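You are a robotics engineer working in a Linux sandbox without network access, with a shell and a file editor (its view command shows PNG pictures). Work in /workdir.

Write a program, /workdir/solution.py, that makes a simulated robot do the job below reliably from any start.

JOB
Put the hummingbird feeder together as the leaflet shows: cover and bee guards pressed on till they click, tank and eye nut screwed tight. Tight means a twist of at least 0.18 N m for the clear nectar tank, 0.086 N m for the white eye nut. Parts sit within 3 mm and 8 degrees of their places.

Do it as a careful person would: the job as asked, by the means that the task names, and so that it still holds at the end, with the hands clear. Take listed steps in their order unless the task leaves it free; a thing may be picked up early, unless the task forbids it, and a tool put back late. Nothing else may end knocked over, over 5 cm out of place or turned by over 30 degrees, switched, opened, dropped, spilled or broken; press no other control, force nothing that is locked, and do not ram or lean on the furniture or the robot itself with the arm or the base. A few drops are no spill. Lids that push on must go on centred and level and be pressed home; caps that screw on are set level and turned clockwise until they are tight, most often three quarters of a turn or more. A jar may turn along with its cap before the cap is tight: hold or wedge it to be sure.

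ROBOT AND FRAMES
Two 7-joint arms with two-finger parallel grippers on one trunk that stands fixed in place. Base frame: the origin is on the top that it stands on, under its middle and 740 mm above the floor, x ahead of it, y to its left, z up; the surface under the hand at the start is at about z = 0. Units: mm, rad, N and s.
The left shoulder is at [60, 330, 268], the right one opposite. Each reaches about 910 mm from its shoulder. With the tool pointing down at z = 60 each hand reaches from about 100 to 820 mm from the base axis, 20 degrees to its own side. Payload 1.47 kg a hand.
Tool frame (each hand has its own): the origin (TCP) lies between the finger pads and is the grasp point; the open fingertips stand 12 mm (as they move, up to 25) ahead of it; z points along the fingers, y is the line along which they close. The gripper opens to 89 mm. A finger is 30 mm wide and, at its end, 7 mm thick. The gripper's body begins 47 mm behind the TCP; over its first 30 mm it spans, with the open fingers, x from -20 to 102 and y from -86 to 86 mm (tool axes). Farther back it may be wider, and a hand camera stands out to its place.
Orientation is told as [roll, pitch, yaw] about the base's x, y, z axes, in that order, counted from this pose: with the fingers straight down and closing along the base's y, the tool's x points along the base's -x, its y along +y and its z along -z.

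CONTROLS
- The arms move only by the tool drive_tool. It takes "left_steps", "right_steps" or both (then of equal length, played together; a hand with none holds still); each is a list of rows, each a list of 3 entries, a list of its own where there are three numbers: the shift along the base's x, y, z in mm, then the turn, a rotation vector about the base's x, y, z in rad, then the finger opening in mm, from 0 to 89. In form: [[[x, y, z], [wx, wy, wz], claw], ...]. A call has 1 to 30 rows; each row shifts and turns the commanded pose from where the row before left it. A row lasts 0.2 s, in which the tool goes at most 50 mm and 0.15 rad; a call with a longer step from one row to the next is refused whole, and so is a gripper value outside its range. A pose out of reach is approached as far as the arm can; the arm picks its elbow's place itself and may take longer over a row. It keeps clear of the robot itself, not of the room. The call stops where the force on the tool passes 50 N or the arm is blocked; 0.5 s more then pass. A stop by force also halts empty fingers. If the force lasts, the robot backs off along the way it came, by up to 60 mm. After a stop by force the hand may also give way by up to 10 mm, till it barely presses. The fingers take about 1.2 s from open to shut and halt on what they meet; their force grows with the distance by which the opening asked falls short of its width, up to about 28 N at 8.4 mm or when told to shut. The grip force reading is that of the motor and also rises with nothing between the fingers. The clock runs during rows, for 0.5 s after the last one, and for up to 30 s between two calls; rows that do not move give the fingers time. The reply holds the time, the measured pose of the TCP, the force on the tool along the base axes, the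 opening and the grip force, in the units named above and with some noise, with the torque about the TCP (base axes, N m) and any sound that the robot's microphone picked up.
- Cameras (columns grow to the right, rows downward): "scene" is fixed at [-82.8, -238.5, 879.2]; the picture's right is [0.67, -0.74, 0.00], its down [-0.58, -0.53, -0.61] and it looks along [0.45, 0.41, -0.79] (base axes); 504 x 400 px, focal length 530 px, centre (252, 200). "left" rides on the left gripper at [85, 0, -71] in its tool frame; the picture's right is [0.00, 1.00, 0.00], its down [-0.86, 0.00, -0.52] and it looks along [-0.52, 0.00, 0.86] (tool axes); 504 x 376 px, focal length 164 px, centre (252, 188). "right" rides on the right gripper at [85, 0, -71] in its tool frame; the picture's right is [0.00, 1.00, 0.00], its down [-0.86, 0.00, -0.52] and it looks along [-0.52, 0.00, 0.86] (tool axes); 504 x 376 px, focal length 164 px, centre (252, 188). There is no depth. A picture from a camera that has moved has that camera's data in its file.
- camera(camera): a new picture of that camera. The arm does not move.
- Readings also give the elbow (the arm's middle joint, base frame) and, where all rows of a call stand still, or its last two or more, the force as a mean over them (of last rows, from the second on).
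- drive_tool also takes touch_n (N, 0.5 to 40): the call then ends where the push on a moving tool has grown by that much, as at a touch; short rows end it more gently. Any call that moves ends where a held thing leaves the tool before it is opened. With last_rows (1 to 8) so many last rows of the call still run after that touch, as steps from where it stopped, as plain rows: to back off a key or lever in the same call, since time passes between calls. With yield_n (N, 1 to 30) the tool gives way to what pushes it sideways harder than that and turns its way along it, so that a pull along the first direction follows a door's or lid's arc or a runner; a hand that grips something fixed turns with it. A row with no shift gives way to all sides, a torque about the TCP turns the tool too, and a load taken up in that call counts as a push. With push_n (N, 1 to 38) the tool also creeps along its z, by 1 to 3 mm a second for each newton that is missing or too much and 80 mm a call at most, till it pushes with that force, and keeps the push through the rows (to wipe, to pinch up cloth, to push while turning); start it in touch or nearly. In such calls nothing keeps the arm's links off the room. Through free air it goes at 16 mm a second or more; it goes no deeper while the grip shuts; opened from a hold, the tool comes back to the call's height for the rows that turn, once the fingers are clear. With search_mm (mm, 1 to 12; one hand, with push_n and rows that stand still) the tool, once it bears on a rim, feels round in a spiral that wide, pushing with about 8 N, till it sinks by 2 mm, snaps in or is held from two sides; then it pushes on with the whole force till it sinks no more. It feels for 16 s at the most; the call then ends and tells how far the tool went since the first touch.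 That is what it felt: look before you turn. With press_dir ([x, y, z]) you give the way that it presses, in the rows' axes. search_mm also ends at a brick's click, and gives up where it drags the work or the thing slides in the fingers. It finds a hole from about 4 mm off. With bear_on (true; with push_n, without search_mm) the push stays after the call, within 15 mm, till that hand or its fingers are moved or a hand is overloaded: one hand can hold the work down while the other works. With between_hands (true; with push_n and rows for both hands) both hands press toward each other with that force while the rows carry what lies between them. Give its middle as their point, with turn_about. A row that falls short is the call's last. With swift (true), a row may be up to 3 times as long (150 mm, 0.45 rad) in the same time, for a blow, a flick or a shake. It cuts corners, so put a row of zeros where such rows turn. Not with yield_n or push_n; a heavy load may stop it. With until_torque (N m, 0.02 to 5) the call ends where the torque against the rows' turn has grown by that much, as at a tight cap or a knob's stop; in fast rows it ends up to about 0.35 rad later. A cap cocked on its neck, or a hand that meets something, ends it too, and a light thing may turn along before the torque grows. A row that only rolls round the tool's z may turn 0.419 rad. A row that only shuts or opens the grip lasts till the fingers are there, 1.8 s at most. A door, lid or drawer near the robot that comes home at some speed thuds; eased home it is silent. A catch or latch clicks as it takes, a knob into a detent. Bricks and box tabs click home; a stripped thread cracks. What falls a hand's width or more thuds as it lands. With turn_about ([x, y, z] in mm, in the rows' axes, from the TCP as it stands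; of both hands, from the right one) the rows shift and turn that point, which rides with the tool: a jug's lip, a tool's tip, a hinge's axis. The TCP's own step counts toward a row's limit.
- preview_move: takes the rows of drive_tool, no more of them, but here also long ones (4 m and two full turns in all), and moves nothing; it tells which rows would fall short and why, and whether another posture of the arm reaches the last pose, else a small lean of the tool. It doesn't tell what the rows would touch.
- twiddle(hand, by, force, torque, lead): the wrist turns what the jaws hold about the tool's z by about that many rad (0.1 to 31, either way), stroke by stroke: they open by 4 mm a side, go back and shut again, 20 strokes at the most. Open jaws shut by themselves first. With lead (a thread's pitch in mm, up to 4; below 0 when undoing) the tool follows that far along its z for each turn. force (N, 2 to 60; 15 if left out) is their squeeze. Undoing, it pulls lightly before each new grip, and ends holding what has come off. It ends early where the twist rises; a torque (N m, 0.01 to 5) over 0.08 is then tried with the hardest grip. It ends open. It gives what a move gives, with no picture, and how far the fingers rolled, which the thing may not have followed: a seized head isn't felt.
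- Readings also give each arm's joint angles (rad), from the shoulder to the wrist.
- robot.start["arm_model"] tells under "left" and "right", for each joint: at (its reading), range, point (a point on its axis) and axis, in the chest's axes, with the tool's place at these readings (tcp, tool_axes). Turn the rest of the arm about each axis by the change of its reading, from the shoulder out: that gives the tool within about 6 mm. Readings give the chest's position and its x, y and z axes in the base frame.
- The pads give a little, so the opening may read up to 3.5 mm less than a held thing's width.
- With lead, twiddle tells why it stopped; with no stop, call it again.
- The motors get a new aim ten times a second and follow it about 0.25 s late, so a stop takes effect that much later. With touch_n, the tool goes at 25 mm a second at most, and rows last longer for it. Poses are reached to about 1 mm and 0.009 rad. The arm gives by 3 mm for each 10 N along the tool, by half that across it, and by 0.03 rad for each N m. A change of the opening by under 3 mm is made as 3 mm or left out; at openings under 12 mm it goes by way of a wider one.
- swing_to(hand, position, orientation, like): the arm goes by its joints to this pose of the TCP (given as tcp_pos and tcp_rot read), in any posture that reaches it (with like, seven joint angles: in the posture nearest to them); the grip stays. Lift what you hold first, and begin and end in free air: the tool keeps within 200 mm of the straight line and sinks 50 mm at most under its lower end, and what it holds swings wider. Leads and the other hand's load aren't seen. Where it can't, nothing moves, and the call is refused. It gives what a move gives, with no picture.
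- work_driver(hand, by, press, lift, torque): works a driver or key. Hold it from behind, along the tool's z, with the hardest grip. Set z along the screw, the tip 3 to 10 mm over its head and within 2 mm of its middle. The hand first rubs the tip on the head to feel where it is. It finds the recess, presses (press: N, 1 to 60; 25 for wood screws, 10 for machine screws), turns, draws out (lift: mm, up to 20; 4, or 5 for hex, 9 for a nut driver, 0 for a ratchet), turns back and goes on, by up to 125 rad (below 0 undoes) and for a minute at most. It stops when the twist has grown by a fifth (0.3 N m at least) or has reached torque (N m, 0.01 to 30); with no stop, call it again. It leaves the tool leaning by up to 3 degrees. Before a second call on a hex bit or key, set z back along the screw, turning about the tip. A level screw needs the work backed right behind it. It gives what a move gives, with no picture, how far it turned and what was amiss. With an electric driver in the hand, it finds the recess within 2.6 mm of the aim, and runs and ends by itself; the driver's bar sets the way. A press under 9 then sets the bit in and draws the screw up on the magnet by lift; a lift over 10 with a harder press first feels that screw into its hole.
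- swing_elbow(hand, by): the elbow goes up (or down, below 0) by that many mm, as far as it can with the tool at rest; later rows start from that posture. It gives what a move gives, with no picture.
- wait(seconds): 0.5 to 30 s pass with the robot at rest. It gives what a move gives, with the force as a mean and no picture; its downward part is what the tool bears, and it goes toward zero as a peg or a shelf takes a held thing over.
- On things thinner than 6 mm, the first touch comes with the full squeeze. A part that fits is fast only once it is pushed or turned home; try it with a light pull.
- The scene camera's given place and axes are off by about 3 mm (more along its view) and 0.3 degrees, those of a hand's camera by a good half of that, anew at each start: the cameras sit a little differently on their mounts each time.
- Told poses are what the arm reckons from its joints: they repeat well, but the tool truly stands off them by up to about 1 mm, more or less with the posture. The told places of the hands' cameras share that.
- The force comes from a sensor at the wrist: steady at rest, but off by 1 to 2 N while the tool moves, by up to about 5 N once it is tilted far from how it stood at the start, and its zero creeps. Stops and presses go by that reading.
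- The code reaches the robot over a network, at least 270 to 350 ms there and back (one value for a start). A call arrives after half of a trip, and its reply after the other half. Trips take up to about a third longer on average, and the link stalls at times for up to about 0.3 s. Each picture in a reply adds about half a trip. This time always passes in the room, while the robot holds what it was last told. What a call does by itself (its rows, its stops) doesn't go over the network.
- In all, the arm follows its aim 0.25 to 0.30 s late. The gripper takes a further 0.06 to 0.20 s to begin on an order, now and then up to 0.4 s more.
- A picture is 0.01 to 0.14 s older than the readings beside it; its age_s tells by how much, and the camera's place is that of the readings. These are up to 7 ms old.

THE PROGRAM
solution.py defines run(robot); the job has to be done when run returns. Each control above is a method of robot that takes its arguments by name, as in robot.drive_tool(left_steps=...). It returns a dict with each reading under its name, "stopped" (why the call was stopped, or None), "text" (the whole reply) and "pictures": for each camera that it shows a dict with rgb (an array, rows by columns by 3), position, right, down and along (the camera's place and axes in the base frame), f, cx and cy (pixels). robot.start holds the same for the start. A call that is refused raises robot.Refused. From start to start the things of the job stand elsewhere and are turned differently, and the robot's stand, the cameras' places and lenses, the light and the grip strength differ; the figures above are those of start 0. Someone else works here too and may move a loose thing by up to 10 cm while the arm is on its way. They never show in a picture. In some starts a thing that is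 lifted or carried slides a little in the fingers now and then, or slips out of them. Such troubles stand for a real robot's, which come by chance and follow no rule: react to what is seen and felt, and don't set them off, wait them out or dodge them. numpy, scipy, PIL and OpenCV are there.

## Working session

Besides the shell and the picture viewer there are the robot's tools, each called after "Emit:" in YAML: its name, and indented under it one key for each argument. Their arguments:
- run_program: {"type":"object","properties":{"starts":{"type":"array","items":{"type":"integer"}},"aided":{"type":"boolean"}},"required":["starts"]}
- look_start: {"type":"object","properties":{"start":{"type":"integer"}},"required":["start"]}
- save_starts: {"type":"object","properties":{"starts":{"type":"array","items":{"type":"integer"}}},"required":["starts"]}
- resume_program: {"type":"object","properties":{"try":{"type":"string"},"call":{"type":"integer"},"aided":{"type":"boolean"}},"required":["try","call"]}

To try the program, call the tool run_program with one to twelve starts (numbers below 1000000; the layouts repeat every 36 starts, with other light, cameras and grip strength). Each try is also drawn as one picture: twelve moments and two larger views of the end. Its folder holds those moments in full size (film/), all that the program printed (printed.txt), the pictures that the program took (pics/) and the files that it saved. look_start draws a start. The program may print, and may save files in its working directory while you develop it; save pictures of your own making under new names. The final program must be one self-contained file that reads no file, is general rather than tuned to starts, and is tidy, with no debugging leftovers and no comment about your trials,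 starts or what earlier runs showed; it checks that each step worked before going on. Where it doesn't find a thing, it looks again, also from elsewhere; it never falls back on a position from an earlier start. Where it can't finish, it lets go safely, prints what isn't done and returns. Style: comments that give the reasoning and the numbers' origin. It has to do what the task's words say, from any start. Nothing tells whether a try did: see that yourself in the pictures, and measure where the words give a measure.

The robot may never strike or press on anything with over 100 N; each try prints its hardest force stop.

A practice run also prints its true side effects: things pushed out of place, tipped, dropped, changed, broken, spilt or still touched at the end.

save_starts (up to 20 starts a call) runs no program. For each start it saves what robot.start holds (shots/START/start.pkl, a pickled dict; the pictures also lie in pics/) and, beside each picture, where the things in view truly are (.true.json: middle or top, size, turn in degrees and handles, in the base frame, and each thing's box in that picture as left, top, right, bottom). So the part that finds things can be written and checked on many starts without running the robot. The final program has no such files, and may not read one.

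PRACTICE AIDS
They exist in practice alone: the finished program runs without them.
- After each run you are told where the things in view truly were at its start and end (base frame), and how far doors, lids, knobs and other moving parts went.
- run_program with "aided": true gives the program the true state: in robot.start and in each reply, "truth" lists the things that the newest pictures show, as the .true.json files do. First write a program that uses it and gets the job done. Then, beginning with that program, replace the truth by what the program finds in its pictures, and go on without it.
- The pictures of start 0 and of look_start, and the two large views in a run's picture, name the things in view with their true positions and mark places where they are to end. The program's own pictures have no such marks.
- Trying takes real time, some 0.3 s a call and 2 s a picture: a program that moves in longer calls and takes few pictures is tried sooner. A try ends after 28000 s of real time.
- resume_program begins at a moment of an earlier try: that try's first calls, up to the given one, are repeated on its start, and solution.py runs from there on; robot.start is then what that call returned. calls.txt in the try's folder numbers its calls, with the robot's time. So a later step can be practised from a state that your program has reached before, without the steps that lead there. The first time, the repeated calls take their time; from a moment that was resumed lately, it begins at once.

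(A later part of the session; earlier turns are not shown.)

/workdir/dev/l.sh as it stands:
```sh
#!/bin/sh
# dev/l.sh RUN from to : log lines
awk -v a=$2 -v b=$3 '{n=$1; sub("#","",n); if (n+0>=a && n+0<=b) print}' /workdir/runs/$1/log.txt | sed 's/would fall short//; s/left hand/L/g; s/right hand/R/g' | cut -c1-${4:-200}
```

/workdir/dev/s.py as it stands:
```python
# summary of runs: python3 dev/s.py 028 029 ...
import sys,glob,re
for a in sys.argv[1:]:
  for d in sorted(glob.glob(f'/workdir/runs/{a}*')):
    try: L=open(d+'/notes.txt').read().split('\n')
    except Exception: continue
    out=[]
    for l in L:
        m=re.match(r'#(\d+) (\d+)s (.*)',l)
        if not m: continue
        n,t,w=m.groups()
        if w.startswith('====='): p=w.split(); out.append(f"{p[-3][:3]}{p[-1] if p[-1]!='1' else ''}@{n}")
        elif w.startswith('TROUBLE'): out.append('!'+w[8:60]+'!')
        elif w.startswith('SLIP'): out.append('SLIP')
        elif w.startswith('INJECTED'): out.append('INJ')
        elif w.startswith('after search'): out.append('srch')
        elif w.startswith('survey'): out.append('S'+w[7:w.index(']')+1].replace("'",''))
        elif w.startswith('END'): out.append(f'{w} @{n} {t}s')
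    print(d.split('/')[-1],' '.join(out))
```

Emit:
run_program:
  starts: [30,31,32,34,35,24]

```text
start 30: the program ran to its end; ended at 1522 s after 864 calls; force stops 0; side effects: none; picture: runs/036_start30/film.png
truly, at the start (base frame, mm): feeder basin middle [303.0, 208.0, 12.0], turned -74.0 degrees; green perch middle [57.0, 104.0, 8.0], turned 25.0 degrees; white feeder flower middle [391.0, -56.0, 6.0], turned -25.0 degrees; green perch middle [471.0, 279.0, 8.0], turned -68.0 degrees; white feeder flower middle [457.0, -66.0, 6.0], turned 153.0 degrees; green perch middle [328.0, 10.0, 8.0], turned -74.0 degrees; white feeder flower middle [616.0, -50.0, 6.0], turned -1.0 degrees; green perch middle [228.0, -234.0, 8.0], turned -96.0 degrees; white feeder flower middle [478.0, 156.0, 6.0], turned 8.0 degrees; red rain hat middle [465.0, 465.0, 15.0], turned -150.0 degrees; green ant moat middle [292.0, 666.0, 11.0], turned -174.0 degrees; feeder cover middle [88.0, 541.0, 16.0], turned 21.0 degrees; yellow bee guard middle [334.0, -237.0, 8.0], turned 25.0 degrees; yellow bee guard middle [460.0, 113.0, 8.0], turned -98.0 degrees; yellow bee guard middle [447.0, 8.0, 8.0], turned -8.0 degrees; yellow bee guard middle [478.0, -209.0, 8.0], turned 30.0 degrees
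truly, at the end (base frame, mm): green perch middle [362.0, 296.0, 29.0], turned 64.0 degrees; green perch middle [403.0, 175.0, 29.0], turned -26.0 degrees; green perch middle [281.0, 134.0, 29.0], turned -116.0 degrees; white feeder flower middle [280.0, 237.0, 34.0], turned 85.0 degrees; green perch middle [241.0, 255.0, 29.0], turned 154.0 degrees; white feeder flower middle [302.0, 175.0, 34.0], turned 27.0 degrees; red rain hat middle [322.0, 215.0, 151.0], turned 156.0 degrees; green ant moat middle [322.0, 215.0, 177.0], turned 92.0 degrees; feeder cover middle [322.0, 215.0, 32.0], turned -116.0 degrees; white eye nut middle [322.0, 215.0, 209.0], turned -45.0 degrees; drying block middle [440.0, 625.0, 11.0], turned -90.0 degrees; honey biscuit box middle [315.0, -875.0, 20.0], turned 0.0 degrees; guava sweet box middle [180.0, -875.0, 17.0], turned 0.0 degrees
END []

start 31: the program ran to its end; ended at 1608 s after 950 calls; force stops 0; side effects: none; picture: runs/036_start31/film.png
truly, at the start (base frame, mm): feeder basin middle [360.0, -149.0, 12.0], turned -82.0 degrees; green perch middle [181.0, -141.0, 8.0], turned -4.0 degrees; white feeder flower middle [248.0, -117.0, 6.0], turned 163.0 degrees; green perch middle [184.0, -233.0, 13.0], turned 72.0 degrees; white feeder flower middle [242.0, -550.0, 6.0], turned -22.0 degrees; green perch middle [347.0, -322.0, 8.0], turned -123.0 degrees; white feeder flower middle [443.0, -558.0, 6.0], turned -177.0 degrees; green perch middle [589.0, -522.0, 8.0], turned 107.0 degrees; white feeder flower middle [351.0, -404.0, 6.0], turned 83.0 degrees; red rain hat middle [454.0, 37.0, 15.0], turned -100.0 degrees; green ant moat middle [339.0, 187.0, 11.0], turned 112.0 degrees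; feeder cover middle [159.0, 62.0, 16.0], turned 93.0 degrees; yellow bee guard middle [298.0, -25.0, 8.0], turned 42.0 degrees; yellow bee guard middle [471.0, -447.0, 8.0], turned -177.0 degrees; yellow bee guard middle [501.0, -293.0, 8.0], turned -52.0 degrees; yellow bee guard middle [534.0, -125.0, 8.0], turned 20.0 degrees
truly, at the end (base frame, mm): feeder basin middle [365.0, -156.0, 12.0], turned -130.0 degrees; green perch middle [359.0, -246.0, 29.0], turned -93.0 degrees; white feeder flower middle [319.0, -152.0, 34.0], turned 105.0 degrees; green perch middle [370.0, -66.0, 29.0], turned 87.0 degrees; green perch middle [455.0, -161.0, 29.0], turned -3.0 degrees; white feeder flower middle [366.0, -109.0, 34.0], turned 159.0 degrees; green perch middle [275.0, -150.0, 29.0], turned 177.0 degrees; white feeder flower middle [410.0, -158.0, 34.0], turned 140.0 degrees; red rain hat middle [364.0, -155.0, 151.0], turned -133.0 degrees; green ant moat middle [364.0, -155.0, 177.0], turned 67.0 degrees; feeder cover middle [365.0, -156.0, 32.0], turned -3.0 degrees; yellow bee guard middle [411.0, -158.0, 47.0], turned -22.0 degrees; yellow bee guard middle [367.0, -110.0, 47.0], turned 122.0 degrees; yellow bee guard middle [319.0, -153.0, 47.0], turned -128.0 degrees; clear nectar tank middle [365.0, -156.0, 114.0], turned -138.0 degrees; white eye nut middle [365.0, -156.0, 209.0], turned -28.0 degrees
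END []

start 32: the program ran to its end; ended at 1955 s after 1044 calls; force stops 0; side effects: none; picture: runs/036_start32/film.png
truly, at the start (base frame, mm): feeder basin middle [441.0, 187.0, 12.0], turned -19.0 degrees; green perch middle [487.0, 0.0, 8.0], turned -85.0 degrees; white feeder flower middle [520.0, -236.0, 6.0], turned 158.0 degrees; green perch middle [192.0, 131.0, 8.0], turned -106.0 degrees; white feeder flower middle [360.0, -110.0, 6.0], turned -24.0 degrees; green perch middle [375.0, -6.0, 8.0], turned -122.0 degrees; white feeder flower middle [436.0, -244.0, 6.0], turned 44.0 degrees; green perch middle [491.0, -162.0, 8.0], turned 9.0 degrees; white feeder flower middle [143.0, -69.0, 6.0], turned -76.0 degrees; red rain hat middle [465.0, 394.0, 15.0], turned 2.0 degrees; feeder cover middle [277.0, 449.0, 16.0], turned 92.0 degrees; yellow bee guard middle [198.0, 87.0, 8.0], turned -96.0 degrees; yellow bee guard middle [325.0, 111.0, 8.0], turned 138.0 degrees; yellow bee guard middle [201.0, 3.0, 8.0], turned 107.0 degrees; yellow bee guard middle [373.0, -234.0, 8.0], turned -3.0 degrees; clear nectar tank middle [288.0, 244.0, 27.0], turned -4.0 degrees
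truly, at the end (base frame, mm): feeder basin middle [450.0, 185.0, 12.0], turned -48.0 degrees; green perch middle [491.0, 105.0, 29.0], turned -63.0 degrees; white feeder flower middle [408.0, 164.0, 34.0], turned -153.0 degrees; green perch middle [369.0, 144.0, 29.0], turned -153.0 degrees; green perch middle [530.0, 226.0, 29.0], turned 27.0 degrees; green perch middle [409.0, 265.0, 29.0], turned 117.0 degrees; white feeder flower middle [428.0, 225.0, 34.0], turned -99.0 degrees; red rain hat middle [450.0, 186.0, 151.0], turned -45.0 degrees; green ant moat middle [449.0, 185.0, 177.0], turned 132.0 degrees; feeder cover middle [450.0, 185.0, 32.0], turned 27.0 degrees; yellow bee guard middle [429.0, 226.0, 47.0], turned 125.0 degrees; yellow bee guard middle [409.0, 164.0, 47.0], turned 66.0 degrees; clear nectar tank middle [450.0, 185.0, 114.0], turned -120.0 degrees; white eye nut middle [450.0, 185.0, 209.0], turned 9.0 degrees; drying block middle [440.0, 525.0, 11.0], turned -90.0 degrees
END []

start 34: the program ran to its end; ended at 1296 s after 756 calls; force stops 0; side effects: none; picture: runs/036_start34/film.png
truly, at the start (base frame, mm): feeder basin middle [345.0, -72.0, 12.0], turned 96.0 degrees; green perch middle [378.0, 57.0, 8.0], turned 20.0 degrees; green perch middle [459.0, -35.0, 8.0], turned 132.0 degrees; white feeder flower middle [217.0, -76.0, 6.0], turned -12.0 degrees; green perch middle [349.0, -273.0, 8.0], turned -31.0 degrees; white feeder flower middle [409.0, -518.0, 6.0], turned 119.0 degrees; green perch middle [440.0, -414.0, 8.0], turned -42.0 degrees; white feeder flower middle [436.0, -204.0, 6.0], turned -92.0 degrees; red rain hat middle [384.0, 168.0, 15.0], turned -11.0 degrees; green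 ant moat middle [238.0, 299.0, 11.0], turned 120.0 degrees; feeder cover middle [162.0, 105.0, 16.0], turned -79.0 degrees; yellow bee guard middle [513.0, -329.0, 8.0], turned 42.0 degrees; yellow bee guard middle [330.0, -196.0, 8.0], turned 103.0 degrees; yellow bee guard middle [163.0, -241.0, 8.0], turned -23.0 degrees; yellow bee guard middle [456.0, -261.0, 8.0], turned 8.0 degrees; clear nectar tank middle [569.0, 309.0, 27.0], turned 178.0 degrees
truly, at the end (base frame, mm): green perch middle [387.0, -167.0, 29.0], turned -65.0 degrees; white feeder flower middle [331.0, -43.0, 34.0], turned -28.0 degrees; green perch middle [431.0, -47.0, 29.0], turned 25.0 degrees; white feeder flower middle [308.0, -105.0, 34.0], turned -85.0 degrees; green perch middle [312.0, -3.0, 29.0], turned 115.0 degrees; white feeder flower middle [368.0, -125.0, 34.0], turned 78.0 degrees; green perch middle [267.0, -122.0, 29.0], turned -155.0 degrees; white feeder flower middle [392.0, -66.0, 34.0], turned -48.0 degrees; red rain hat middle [349.0, -85.0, 151.0], turned -28.0 degrees; green ant moat middle [349.0, -85.0, 177.0], turned 81.0 degrees; feeder cover middle [349.0, -85.0, 32.0], turned -155.0 degrees; yellow bee guard middle [330.0, -43.0, 47.0], turned -7.0 degrees; yellow bee guard middle [391.0, -66.0, 47.0], turned 94.0 degrees; yellow bee guard middle [368.0, -127.0, 47.0], turned -179.0 degrees; yellow bee guard middle [307.0, -104.0, 47.0], turned 1.0 degrees; clear nectar tank middle [349.0, -85.0, 114.0], turned 57.0 degrees
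END ['1 x eye nut not fitted']

start 35: the program ran to its end; ended at 962 s after 540 calls; force stops 0; side effects: none; picture: runs/036_start35/film.png
truly, at the start (base frame, mm): feeder basin middle [361.0, 113.0, 12.0], turned -35.0 degrees; green perch middle [397.0, -208.0, 8.0], turned 176.0 degrees; white feeder flower middle [144.0, 126.0, 6.0], turned 6.0 degrees; green perch middle [338.0, -135.0, 8.0], turned 109.0 degrees; white feeder flower middle [500.0, 63.0, 6.0], turned 90.0 degrees; green perch middle [332.0, -293.0, 8.0], turned -75.0 degrees; white feeder flower middle [512.0, 141.0, 6.0], turned -26.0 degrees; green perch middle [559.0, -193.0, 8.0], turned -60.0 degrees; white feeder flower middle [156.0, -235.0, 6.0], turned -172.0 degrees; red rain hat middle [389.0, 302.0, 15.0], turned 23.0 degrees; green ant moat middle [556.0, 601.0, 11.0], turned 44.0 degrees; feeder cover middle [119.0, 526.0, 16.0], turned 61.0 degrees; yellow bee guard middle [305.0, -27.0, 8.0], turned 53.0 degrees; yellow bee guard middle [455.0, -96.0, 8.0], turned -3.0 degrees; yellow bee guard middle [480.0, -250.0, 8.0], turned -102.0 degrees; clear nectar tank middle [333.0, 531.0, 27.0], turned 170.0 degrees
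truly, at the end (base frame, mm): green perch middle [291.0, 61.0, 29.0], turned -148.0 degrees; white feeder flower middle [392.0, 70.0, 34.0], turned 16.0 degrees; green perch middle [319.0, 185.0, 29.0], turned 122.0 degrees; white feeder flower middle [405.0, 134.0, 34.0], turned 101.0 degrees; green perch middle [415.0, 32.0, 29.0], turned -58.0 degrees; white feeder flower middle [328.0, 83.0, 34.0], turned -76.0 degrees; green perch middle [443.0, 156.0, 29.0], turned 32.0 degrees; white feeder flower middle [342.0, 148.0, 34.0], turned 120.0 degrees; red rain hat middle [460.0, 360.0, 15.0], turned 25.0 degrees; green ant moat middle [556.0, 601.0, 11.0], turned 44.0 degrees; feeder cover middle [367.0, 108.0, 32.0], turned -58.0 degrees; clear nectar tank middle [334.0, 531.0, 27.0], turned 170.0 degrees; white eye nut middle [343.0, 618.0, 9.0], turned 35.0 degrees; drying block middle [440.0, 525.0, 11.0], turned -90.0 degrees
END ['1 x tank not fitted', '1 x rain hat not fitted', '1 x ant moat not fitted', '1 x eye nut not fitted']

start 24: the program ran to its end; ended at 1574 s after 886 calls; force stops 0; side effects: none; picture: runs/036_start24/film.png
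truly, at the start (base frame, mm): feeder basin middle [344.0, 88.0, 12.0], turned 91.0 degrees; green perch middle [456.0, 91.0, 8.0], turned -166.0 degrees; white feeder flower middle [314.0, -23.0, 6.0], turned 90.0 degrees; green perch middle [388.0, -147.0, 8.0], turned 151.0 degrees; white feeder flower middle [209.0, 78.0, 6.0], turned 95.0 degrees; green perch middle [250.0, -439.0, 8.0], turned -112.0 degrees; white feeder flower middle [592.0, -288.0, 6.0], turned 69.0 degrees; green perch middle [407.0, -440.0, 8.0], turned 15.0 degrees; white feeder flower middle [341.0, -324.0, 6.0], turned 41.0 degrees; red rain hat middle [497.0, 289.0, 15.0], turned -69.0 degrees; green ant moat middle [347.0, 420.0, 11.0], turned -155.0 degrees; feeder cover middle [236.0, 274.0, 16.0], turned -94.0 degrees; yellow bee guard middle [488.0, -207.0, 8.0], turned -6.0 degrees; yellow bee guard middle [193.0, -135.0, 8.0], turned 33.0 degrees; yellow bee guard middle [425.0, -67.0, 8.0], turned 107.0 degrees; yellow bee guard middle [515.0, -313.0, 8.0], turned -167.0 degrees
truly, at the end (base frame, mm): feeder basin middle [344.0, 84.0, 12.0], turned 65.0 degrees; green perch middle [256.0, 62.0, 29.0], turned -166.0 degrees; white feeder flower middle [388.0, 96.0, 34.0], turned 87.0 degrees; green perch middle [431.0, 105.0, 29.0], turned 14.0 degrees; white feeder flower middle [300.0, 74.0, 34.0], turned 49.0 degrees; green perch middle [365.0, -4.0, 29.0], turned -76.0 degrees; white feeder flower middle [334.0, 128.0, 34.0], turned -39.0 degrees; green perch middle [322.0, 171.0, 29.0], turned 104.0 degrees; white feeder flower middle [355.0, 40.0, 34.0], turned 66.0 degrees; red rain hat middle [344.0, 83.0, 151.0], turned -132.0 degrees; green ant moat middle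 [343.0, 83.0, 177.0], turned 140.0 degrees; feeder cover middle [344.0, 84.0, 32.0], turned -76.0 degrees; yellow bee guard middle [354.0, 39.0, 47.0], turned -19.0 degrees; yellow bee guard middle [333.0, 128.0, 47.0], turned 59.0 degrees; yellow bee guard middle [388.0, 95.0, 47.0], turned 103.0 degrees; yellow bee guard middle [299.0, 73.0, 47.0], turned -131.0 degrees
END []
```

```bash
cd /workdir; python3 dev/s.py 036 | cut -c1-400; echo; awk '/===== eye nut/{f=1} f' runs/036_start34/notes.txt | cut -c1-200 | head -70
```

```text
036_start24 S[] cov@50 per@100 per@129 per@158 per@189 flo@226 srch flo@259 flo@283 flo@314 gua@351 srch gua@385 gua@435 gua@475 tan@508 tan2@540 !the tank has slipped out! tan3@563 hat@626 moa@660 nut@689 nut2@725 nut3@754 END [] @886 1982s
036_start30 S[] cov@43 SLIP per@139 per@170 per@200 per@252 flo@288 flo@317 srch flo@350 flo@378 srch gua@408 srch gua@443 srch gua@476 gua@510 srch tan@555 hat@616 moa@648 nut@674 nut2@704 nut3@732 END [] @864 1928s
036_start31 S[] cov@44 per@95 per@125 per@161 !the perch has slipped out! per2@181 per@208 per2@235 flo@269 flo@301 flo@330 flo@357 !the grip on the flower failed! flo2@373 gua@402 gua@443 gua@488 gua@521 tan@568 SLIP tan2@626 SLIP tan3@666 hat@724 srch SLIP moa@772 nut@798 nut2@825 END [] @950 1828s
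036_start32 S[] cov@45 per@101 per@132 per@161 per@196 flo@227 flo@255 srch flo@288 flo@315 gua@343 gua@375 gua@403 gua@432 tan@461 tan2@519 hat@577 moa@608 nut@637 nut2@668 nut3@714 nut4@756 nut5@805 nut6@845 nut7@883 END [] @1044 2346s
036_start34 S[] cov@45 per@99 per@127 per@158 per@192 srch flo@222 flo@251 flo@286 flo@311 flo2@337 srch gua@369 srch gua@399 gua@425 gua@484 tan@520 tan2@554 hat@613 moa@645 nut@681 !the eye nut has slipped out! nut2@715 !there is no way to take the eye nut! nut3@720 !there is no way to take the eye nut! nut4@724 !there is no way to take the eye nut! nut5@728 !there is no way to take the eye nut!
036_start35 S[] cov@43 per@100 per@130 per@160 per@210 flo@240 flo@271 srch flo@301 flo@330 gua@364 srch gua@396 srch gua@425 gua@458 srch tan@495 !the left hand can't get a view! !the left hand can't get a view! !the left hand can't get a view! !the left hand can't get a view! !the left hand can't get a view! !the left hand can't get a view! !the left hand can't get a view! !the left hand can't g

#681 1119s ===== eye nut try 1
#681 1122s plan eye nut [164.4 313.3  14.2] yaw 163.2 tilt 103.3 None
#692 1153s plan eye nut [164.  313.5  14. ] yaw 162.5 tilt 102.6 right Spot cost 13.67 w 42.7 lean 54>34 to [316. 106.  20.]
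#699 1162s inspect eye nut True [164.2 314.1  14.1] yaw 163.6 tilt 102.9 (0.65, 0.88, 2) 19
#699 1163s plan eye nut [164.2 314.1  14.1] yaw 163.6 tilt 102.9 right Spot cost 13.71 w 42.7 lean 54>34 to [316. 106.  20.]
#709 1175s TROUBLE the eye nut has slipped out
#715 1186s ===== eye nut try 2
#715 1188s plan eye nut [156.4 308.3  14.2] yaw 162.4 tilt 103.5 None
#720 1198s plan eye nut [158.  307.8  14.2] yaw 162.0 tilt 103.8 None
#720 1198s TROUBLE there is no way to take the eye nut
#720 1198s ===== eye nut try 3
#720 1201s plan eye nut [158.  307.8  14.2] yaw 162.0 tilt 103.8 None
#724 1210s plan eye nut [157.3 307.9  14.2] yaw 162.6 tilt 103.7 None
#724 1210s TROUBLE there is no way to take the eye nut
#724 1210s ===== eye nut try 4
#724 1213s plan eye nut [157.3 307.9  14.2] yaw 162.6 tilt 103.7 None
#728 1222s plan eye nut [157.1 307.9  14.2] yaw 162.1 tilt 103.6 None
#728 1222s TROUBLE there is no way to take the eye nut
#728 1222s ===== eye nut try 5
#728 1224s plan eye nut [157.1 307.9  14.2] yaw 162.1 tilt 103.6 None
#732 1234s plan eye nut [157.  308.   14.2] yaw 162.5 tilt 103.6 None
#732 1234s TROUBLE there is no way to take the eye nut
#732 1234s ===== eye nut try 6
#732 1237s plan eye nut [157.  308.   14.2] yaw 162.5 tilt 103.6 None
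#736 1246s plan eye nut [157.1 308.1  14.2] yaw 162.9 tilt 103.4 None
#736 1246s TROUBLE there is no way to take the eye nut
#736 1246s ===== eye nut try 7
#736 1248s plan eye nut [157.1 308.1  14.2] yaw 162.9 tilt 103.4 None
#740 1257s plan eye nut [157.3 308.   14.2] yaw 162.8 tilt 103.5 None
#740 1257s TROUBLE there is no way to take the eye nut
#740 1257s ===== eye nut try 8
#740 1260s plan eye nut [157.3 308.   14.2] yaw 162.8 tilt 103.5 None
#744 1269s plan eye nut [157.9 307.8  14.1] yaw 162.7 tilt 103.4 None
#744 1269s TROUBLE there is no way to take the eye nut
#744 1269s ===== eye nut try 9
#744 1272s plan eye nut [157.9 307.8  14.1] yaw 162.7 tilt 103.4 None
#748 1280s plan eye nut [156.9 307.9  14.1] yaw 163.2 tilt 103.3 None
#748 1280s TROUBLE there is no way to take the eye nut
#748 1280s ===== eye nut try 10
#748 1282s plan eye nut [156.9 307.9  14.1] yaw 163.2 tilt 103.3 None
#752 1291s plan eye nut [156.9 308.2  14.1] yaw 162.8 tilt 103.3 None
#752 1291s TROUBLE there is no way to take the eye nut
#756 1299s END ['1 x eye nut not fitted']
```

```bash
cd /workdir && awk '/===== tank/{f=1} f' runs/036_start35/notes.txt | cut -c1-200 | head -70; grep -E "survey|plan rain" runs/036_start35/notes.txt | cut -c1-300
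```

```text
#495 810s ===== tank try 1
#495 810s plan rain hat [389.  302.2   0.7] yaw -2.1 tilt 0.6 left Spot cost 0.25 w 24.0 lean 1>0 to [460. 360.   0.]
#503 821s inspect rain hat True [388.5 301.7   0.1] yaw -2.2 tilt 0.1 (0.93, 0.99, 2) 20
#503 821s plan rain hat [388.5 301.7   0.1] yaw -2.2 tilt 0.1 left Spot cost 0.04 w 24.0 lean 0>0 to [460. 360.   0.]
#513 832s held rain hat [0.42 0.13 0.08] [-0.24 -0.26 -0.24] moved 0.55 found 0.97 0.99
#522 847s plan tank [346.9 617.3  27.2] yaw 138.9 tilt 90.1 left Spot cost 2.18 w 54.0 lean 40>52 to [260. 720.   0.]
#527 855s inspect tank True [348.2 617.2  26.8] yaw -147.1 tilt 89.9 (0.52, 0.92, 2) 20
#527 856s plan tank [348.2 617.2  26.8] yaw -147.1 tilt 89.9 left Spot cost 2.17 w 54.0 lean 40>52 to [260. 720.   0.]
#534 905s TROUBLE the left hand can't get a view
#534 944s TROUBLE the left hand can't get a view
#534 983s TROUBLE the left hand can't get a view
#534 1023s TROUBLE the left hand can't get a view
#534 1065s TROUBLE the left hand can't get a view
#534 1106s TROUBLE the left hand can't get a view
#534 1156s TROUBLE the left hand can't get a view
#534 1200s TROUBLE the left hand can't get a view
#534 1248s TROUBLE the left hand can't get a view
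#534 1293s TROUBLE the left hand can't get a view
#534 1333s TROUBLE the left hand can't get a view
#540 1363s END ['1 x tank not fitted', '1 x rain hat not fitted', '1 x ant moat not fitted', '1 x eye nut not fitted']
#43 59s survey [] bar0:0.86 blo0:0.68 tan0:0.31 hat0:0.84 bas0:0.80 cov0:0.64 flo0:0.75 flo0:0.67 flo0:0.61 flo0:0.61 nut0:0.46 tan1:0.51 moa0:0.67 per0:0.66 per0:0.63 per0:0.59 per0:0.53 gua0:0.65 gua0:0.63 gua0:0.63 gua0:0.56
#495 810s plan rain hat [389.  302.2   0.7] yaw -2.1 tilt 0.6 left Spot cost 0.25 w 24.0 lean 1>0 to [460. 360.   0.]
#503 821s plan rain hat [388.5 301.7   0.1] yaw -2.2 tilt 0.1 left Spot cost 0.04 w 24.0 lean 0>0 to [460. 360.   0.]
```

View /workdir/runs/036_start35/film.png

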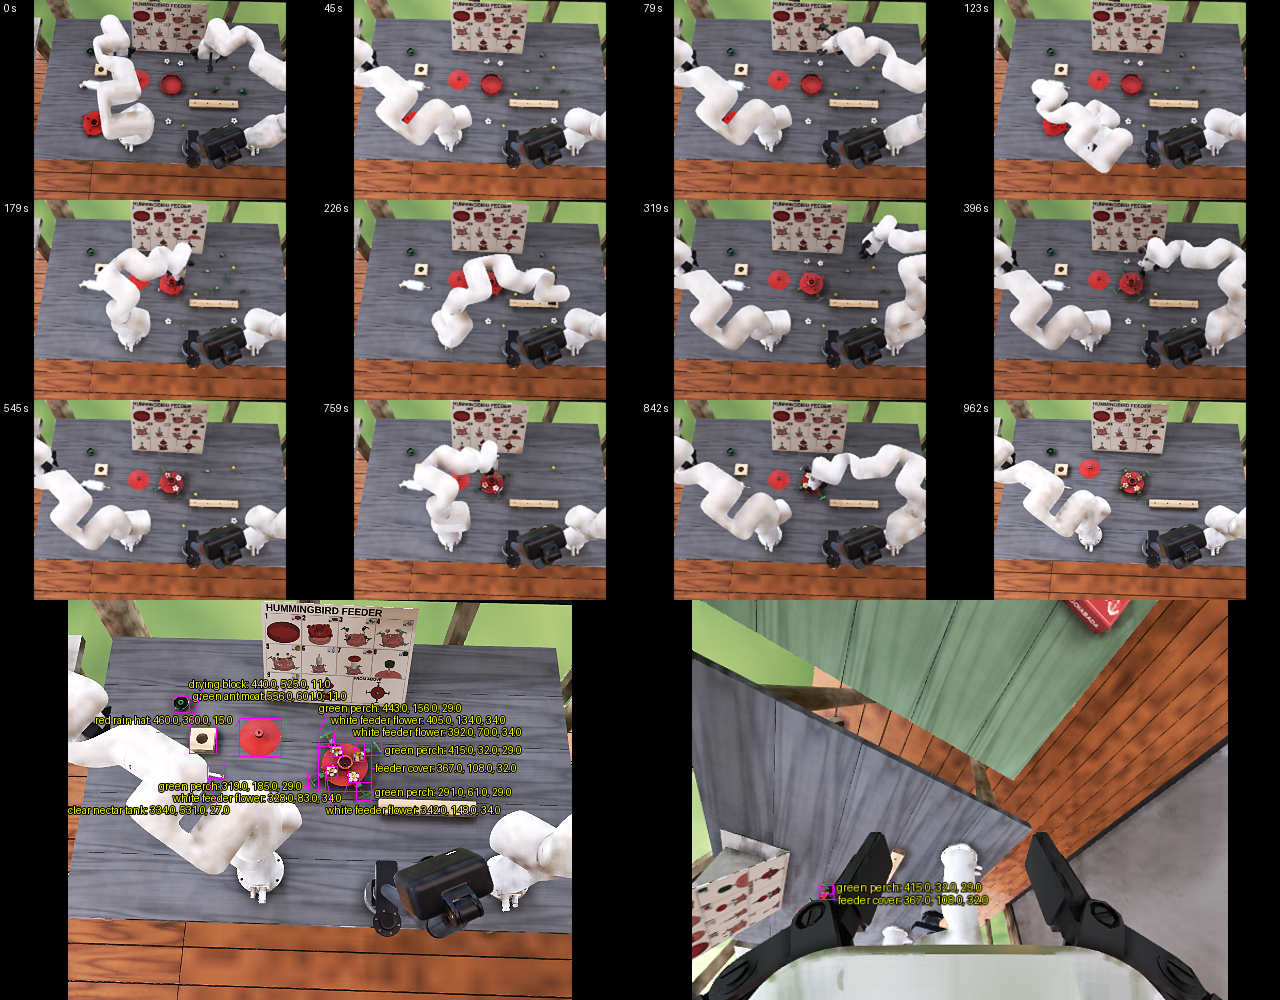

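```bash
cd /workdir && dev/l.sh 036_start35 520 540 200; cat dev/st.py; cat dev/crop.py; awk '/===== eye nut/{f=1} f' runs/036_start32/notes.txt | grep -vE "held|feeder|tighten" | cut -c1-200 | head -40
```

```text
520 dri l 12 {'touch_n': 3} p [460.2, 359.9, 42.1] r [-0.    0.    3.14] F [-0.2, -0.2, 1.2] Tz 0.01 op 23.7 sw -2 q7 -0.024 ['stopped in row 11 (L): touch']
521 dri l 1  p [459.3, 360.0, 42.2] r [-0.    0.    3.14] F [-0.5, 0.0, 0.4] Tz 0.01 op 35.5 sw -2 q7 -0.026 
522 dri l 2  p [459.5, 360.0, 60.2] r [-0.    0.    3.14] F [-0.9, -0.5, 0.8] Tz 0.0 op 35.5 sw -1 q7 -0.045 
#522 847s plan tank [346.9 617.3  27.2] yaw 138.9 tilt 90.1 left Spot cost 2.18 w 54.0 lean 40>52 to [260. 720.   0.]
523 pre l 
524 dri l 28  p [418.1, 504.4, 113.4] r [ 0.33 -0.63  1.2 ] F [-1.4, -0.2, 0.1] Tz -0.13 op 88.8 sw 0 q7 -1.271 
525 cam l 
526 dri l 2  p [343.3, 461.6, 112.4] r [ 0.33 -0.64  1.2 ] F [-0.8, -0.2, -0.1] Tz -0.06 op 88.8 sw 3 q7 -1.237 
527 cam l 
#527 855s inspect tank True [348.2 617.2  26.8] yaw -147.1 tilt 89.9 (0.52, 0.92, 2) 20
#527 856s plan tank [348.2 617.2  26.8] yaw -147.1 tilt 89.9 left Spot cost 2.17 w 54.0 lean 40>52 to [260. 720.   0.]
528 dri l 1  p [344.3, 461.8, 112.2] r [ 0.33 -0.63  1.2 ] F [-1.0, 0.0, 0.0] Tz -0.09 op 65.9 sw 3 q7 -1.239 
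529 dri l 2  p [340.0, 496.5, 73.6] r [ 0.33 -0.62  1.2 ] F [-1.0, -0.2, 0.5] Tz -0.09 op 65.9 sw 1 q7 -1.134 
530 pre l 
531 dri l 1  p [339.1, 496.3, 73.5] r [ 0.33 -0.63  1.2 ] F [-0.9, -0.4, 0.4] Tz -0.08 op 65.9 sw 1 q7 -1.136 
532 dri l 12 {'touch_n': 5} p [335.2, 525.3, 39.2] r [ 0.33 -0.62  1.2 ] F [-1.5, -0.4, 0.2] Tz -0.13 op 65.9 sw 0 q7 -1.004 
533 dri l 1  p [335.1, 525.1, 39.4] r [ 0.33 -0.63  1.2 ] F [-1.4, -0.5, 0.0] Tz -0.13 op 53.6 sw 0 q7 -1.005 
534 dri l 2  p [335.7, 524.1, 61.1] r [ 0.33 -0.62  1.2 ] F [-1.5, -0.1, -0.8] Tz -0.14 op 53.6 sw 0 q7 -1.103 
#534 905s TROUBLE the L can't get a view
#534 944s TROUBLE the L can't get a view
#534 983s TROUBLE the L can't get a view
#534 1023s TROUBLE the L can't get a view
#534 1065s TROUBLE the L can't get a view
#534 1106s TROUBLE the L can't get a view
#534 1156s TROUBLE the L can't get a view
#534 1200s TROUBLE the L can't get a view
#534 1248s TROUBLE the L can't get a view
#534 1293s TROUBLE the L can't get a view
#534 1333s TROUBLE the L can't get a view
535 dri l 13 {'touch_n': 3} p [335.4, 524.4, 39.5] r [ 0.33 -0.63  1.2 ] F [-1.4, -0.9, 0.4] Tz -0.13 op 53.6 sw 0 q7 -1.002 ['stopped in row 7 (L): touch']
536 dri l 1  p [335.3, 524.6, 39.4] r [ 0.33 -0.63  1.2 ] F [-1.4, -0.6, -0.2] Tz -0.12 op 65.6 sw 0 q7 -1.004 
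537 dri l 4  p [339.8, 495.6, 73.9] r [ 0.33 -0.63  1.19] F [-1.2, 0.0, 0.0] Tz -0.1 op 65.6 sw 1 q7 -1.134 
538 pre l 
539 dri l 30  p [298.0, 623.4, 349.4] r [-0.2  -0.07 -2.99] F [-1.3, -0.2, 0.3] Tz -0.01 op 65.6 sw -3 q7 -0.548 
540 dri l 10  p [259.8, 678.0, 349.7] r [-0.    0.   -2.09] F [-0.7, -0.5, 0.3] Tz 0.02 op 65.6 sw -4 q7 0.047 
#540 1363s END ['1 x tank not fitted', '1 x rain hat not fitted', '1 x ant moat not fitted', '1 x eye nut not fitted']
exec(open('/workdir/dev/rec.py').read())
import resource; resource.setrlimit(resource.RLIMIT_AS,(3<<30,3<<30))
class Up(pickle.Unpickler):
    def persistent_load(s,n): return next(k for k in KINDS+[BOWL] if k.name==n)
def state(w,path):
    d,sc,things,fi,mounts,asked,reply=Up(open(path,'rb')).load()
    w.scene.__dict__.update(sc); w.scene.things=[]; w.scene.table=Table(**sc['table'])
    for t in things: x=Thing(t['kind'],t['X']); x.__dict__.update(t); w.scene.things.append(x)
    w.feeder=None if fi is None else w.scene.things[fi]
    for h in HANDS: w.rig.mounts[h][:]=mounts[h]
def setup(run,k,calls):
    w,P=load(run,min(calls)-6,max(calls)); state(w,f'/workdir/runs/{run}/state_{k}.pkl'); pics=[P[c] for c in calls]
    for p in pics: p.table=w.scene.table; p.place()
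    return w,pics
exec(open('/workdir/dev/rec.py').read())
run=sys.argv[1]; c=np.array(eval(sys.argv[2]),float); R=float(sys.argv[3]); calls=list(map(int,sys.argv[4:]))
w,P=load(run,min(calls)-6,max(calls)); tiles=[]
for n in calls:
    n=max(k for k in P if k<=n); p=P[n]; uv=p.project(c); d=(c-p.eye)@p.axes[:,2]; s=170/(R/d*p.f)
    im=cv2.warpAffine(p.rgb,np.array([[s,0,170-s*uv[0]],[0,s,170-s*uv[1]]]),(340,340),flags=cv2.INTER_CUBIC); im=(np.clip(im/255,0,1)**.7*255).astype(np.uint8)[...,::-1].copy()
    cv2.putText(im,str(n),(4,16),0,.55,(0,255,255),2); tiles.append(im)
while len(tiles)%4 and len(tiles)>4: tiles.append(0*im)
cv2.imwrite('v/a.png',np.concatenate([np.concatenate(tiles[i:i+4],1) for i in range(0,len(tiles),4)]))
#637 959s ===== eye nut try 1
#637 961s plan eye nut [179.2 323.9  14.2] yaw -91.6 tilt 103.7 left Spot cost 4.42 w 29.4 lean 29>58 to [600. 386.   3.]
#643 970s inspect eye nut True [177.6 323.5  12. ] yaw -90.0 tilt 93.5 (0.7, 0.89, 2) 19
#643 971s plan eye nut [177.6 323.5  12. ] yaw -90.0 tilt 93.5 left Spot cost 6.25 w 22.2 lean 35>38 to [434. -54.  12.]
#668 1008s ===== eye nut try 2
#668 1008s plan eye nut [365.3   8.8   0.1] yaw 45.3 tilt 0.3 left Seat cost 0.43 w 8.2 lean 0>0 to [448. 187. 188.]
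#673 1017s inspect eye nut False [365.3   8.8   0.1] yaw 45.3 tilt 0.3 (0.48, 0.73, 1) 19
#673 1027s plan eye nut [457.8 -62.8  14. ] yaw -151.5 tilt 103.1 right Spot cost 6.06 w 22.2 lean 36>46 to [433. -64.  11.]
#682 1053s inspect eye nut True [457.5 -63.6  14.3] yaw -151.5 tilt 103.7 (0.76, 0.84, 2) 19
#682 1056s plan eye nut [457.5 -63.6  14.3] yaw -151.5 tilt 103.7 right Spot cost 5.87 w 22.2 lean 37>46 to [433. -64.  11.]
#714 1113s ===== eye nut try 3
#714 1113s plan eye nut [432.6 -63.6  11. ] yaw 120.0 tilt 21.6 left Seat cost 0.79 w 8.2 lean 22>0 to [448. 187. 188.]
#724 1128s inspect eye nut True [458.5 -51.8  14. ] yaw -61.3 tilt 102.6 (0.76, 0.96, 2) 19
#724 1144s plan eye nut [458.5 -51.8  14. ] yaw -61.3 tilt 102.6 right Spot cost 15.20 w 42.7 lean 35>49 to [428. -42.  26.]
#732 1163s inspect eye nut True [459.3 -52.2  14. ] yaw -61.1 tilt 102.9 (0.79, 0.93, 2) 19
#732 1168s plan eye nut [459.3 -52.2  14. ] yaw -61.1 tilt 102.9 right Spot cost 15.03 w 42.7 lean 34>49 to [428. -42.  26.]
#756 1208s ===== eye nut try 4
#756 1209s plan eye nut [427.8 -42.5  25.6] yaw 94.8 tilt 83.1 right Spot cost 1.74 w 8.2 lean 38>45 to [440. -60.   0.]
#763 1240s inspect eye nut True [447.4 -52.7  19.1] yaw -115.7 tilt 127.2 (0.78, 0.52, 2) 19
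#763 1240s plan eye nut [447.4 -52.7  19.1] yaw -115.7 tilt 127.2 None
#769 1264s plan eye nut [438.7 -41.1  14. ] yaw -142.8 tilt 102.8 right Spot cost 5.86 w 22.2 lean 36>46 to [433. -64.  11.]
#776 1277s inspect eye nut True [440.6 -42.2  14.8] yaw -142.5 tilt 104.3 (0.75, 0.84, 2) 19
#776 1282s plan eye nut [440.6 -42.2  14.8] yaw -142.5 tilt 104.3 right Spot cost 5.89 w 22.2 lean 37>46 to [433. -64.  11.]
#805 1332s ===== eye nut try 5
#805 1332s plan eye nut [433.1 -63.6  10.7] yaw -60.0 tilt 21.4 left Seat cost 0.79 w 8.2 lean 21>0 to [448. 187. 188.]
#814 1346s inspect eye nut True [457.7 -50.5  13.9] yaw -63.1 tilt 102.3 (0.79, 0.98, 2) 19
#814 1355s plan eye nut [457.7 -50.5  13.9] yaw -63.1 tilt 102.3 right Spot cost 15.48 w 42.7 lean 34>49 to [439. -81.  26.]
#822 1372s inspect eye nut True [457.6 -51.5  14. ] yaw -63.1 tilt 102.8 (0.68, 0.97, 2) 19
#822 1377s plan eye nut [457.6 -51.5  14. ] yaw -63.1 tilt 102.8 right Spot cost 24.37 w 22.2 lean 3>2 to [422. -70.  14.]
#845 1408s ===== eye nut try 6
#845 1413s plan eye nut [422.3 -71.9  14. ] yaw 119.7 tilt 102.9 left Spot cost 5.95 w 22.2 lean 28>54 to [435. -55.  13.]
#853 1427s inspect eye nut True [422.7 -70.8  14.1] yaw -59.8 tilt 103.2 (0.78, 0.96, 2) 19
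#853 1431s plan eye nut [422.7 -70.8  14.1] yaw -59.8 tilt 103.2 left Spot cost 5.75 w 22.2 lean 28>54 to [435. -55.  13.]
#883 1475s ===== eye nut try 7
#883 1475s plan eye nut [434.1 -54.7  13.1] yaw -135.1 tilt 20.8 left Seat cost 0.61 w 8.2 lean 21>0 to [448. 187. 188.]
#889 1483s inspect eye nut True [429.5 -52.6   0. ] yaw 42.1 tilt 0.2 (0.6, 0.97, 2) 19
#889 1483s plan eye nut [429.5 -52.6   0. ] yaw 42.1 tilt 0.2 left Seat cost 0.43 w 8.2 lean 0>0 to [448. 187. 188.]
#908 1519s touch eye nut [-0.19 -0.15  6.53]
#911 1563s twist 0.01 3.54 False [449.8 186.7 245. ] [-0.3  0.9  5.9]
#912 1571s pull 2.10
```

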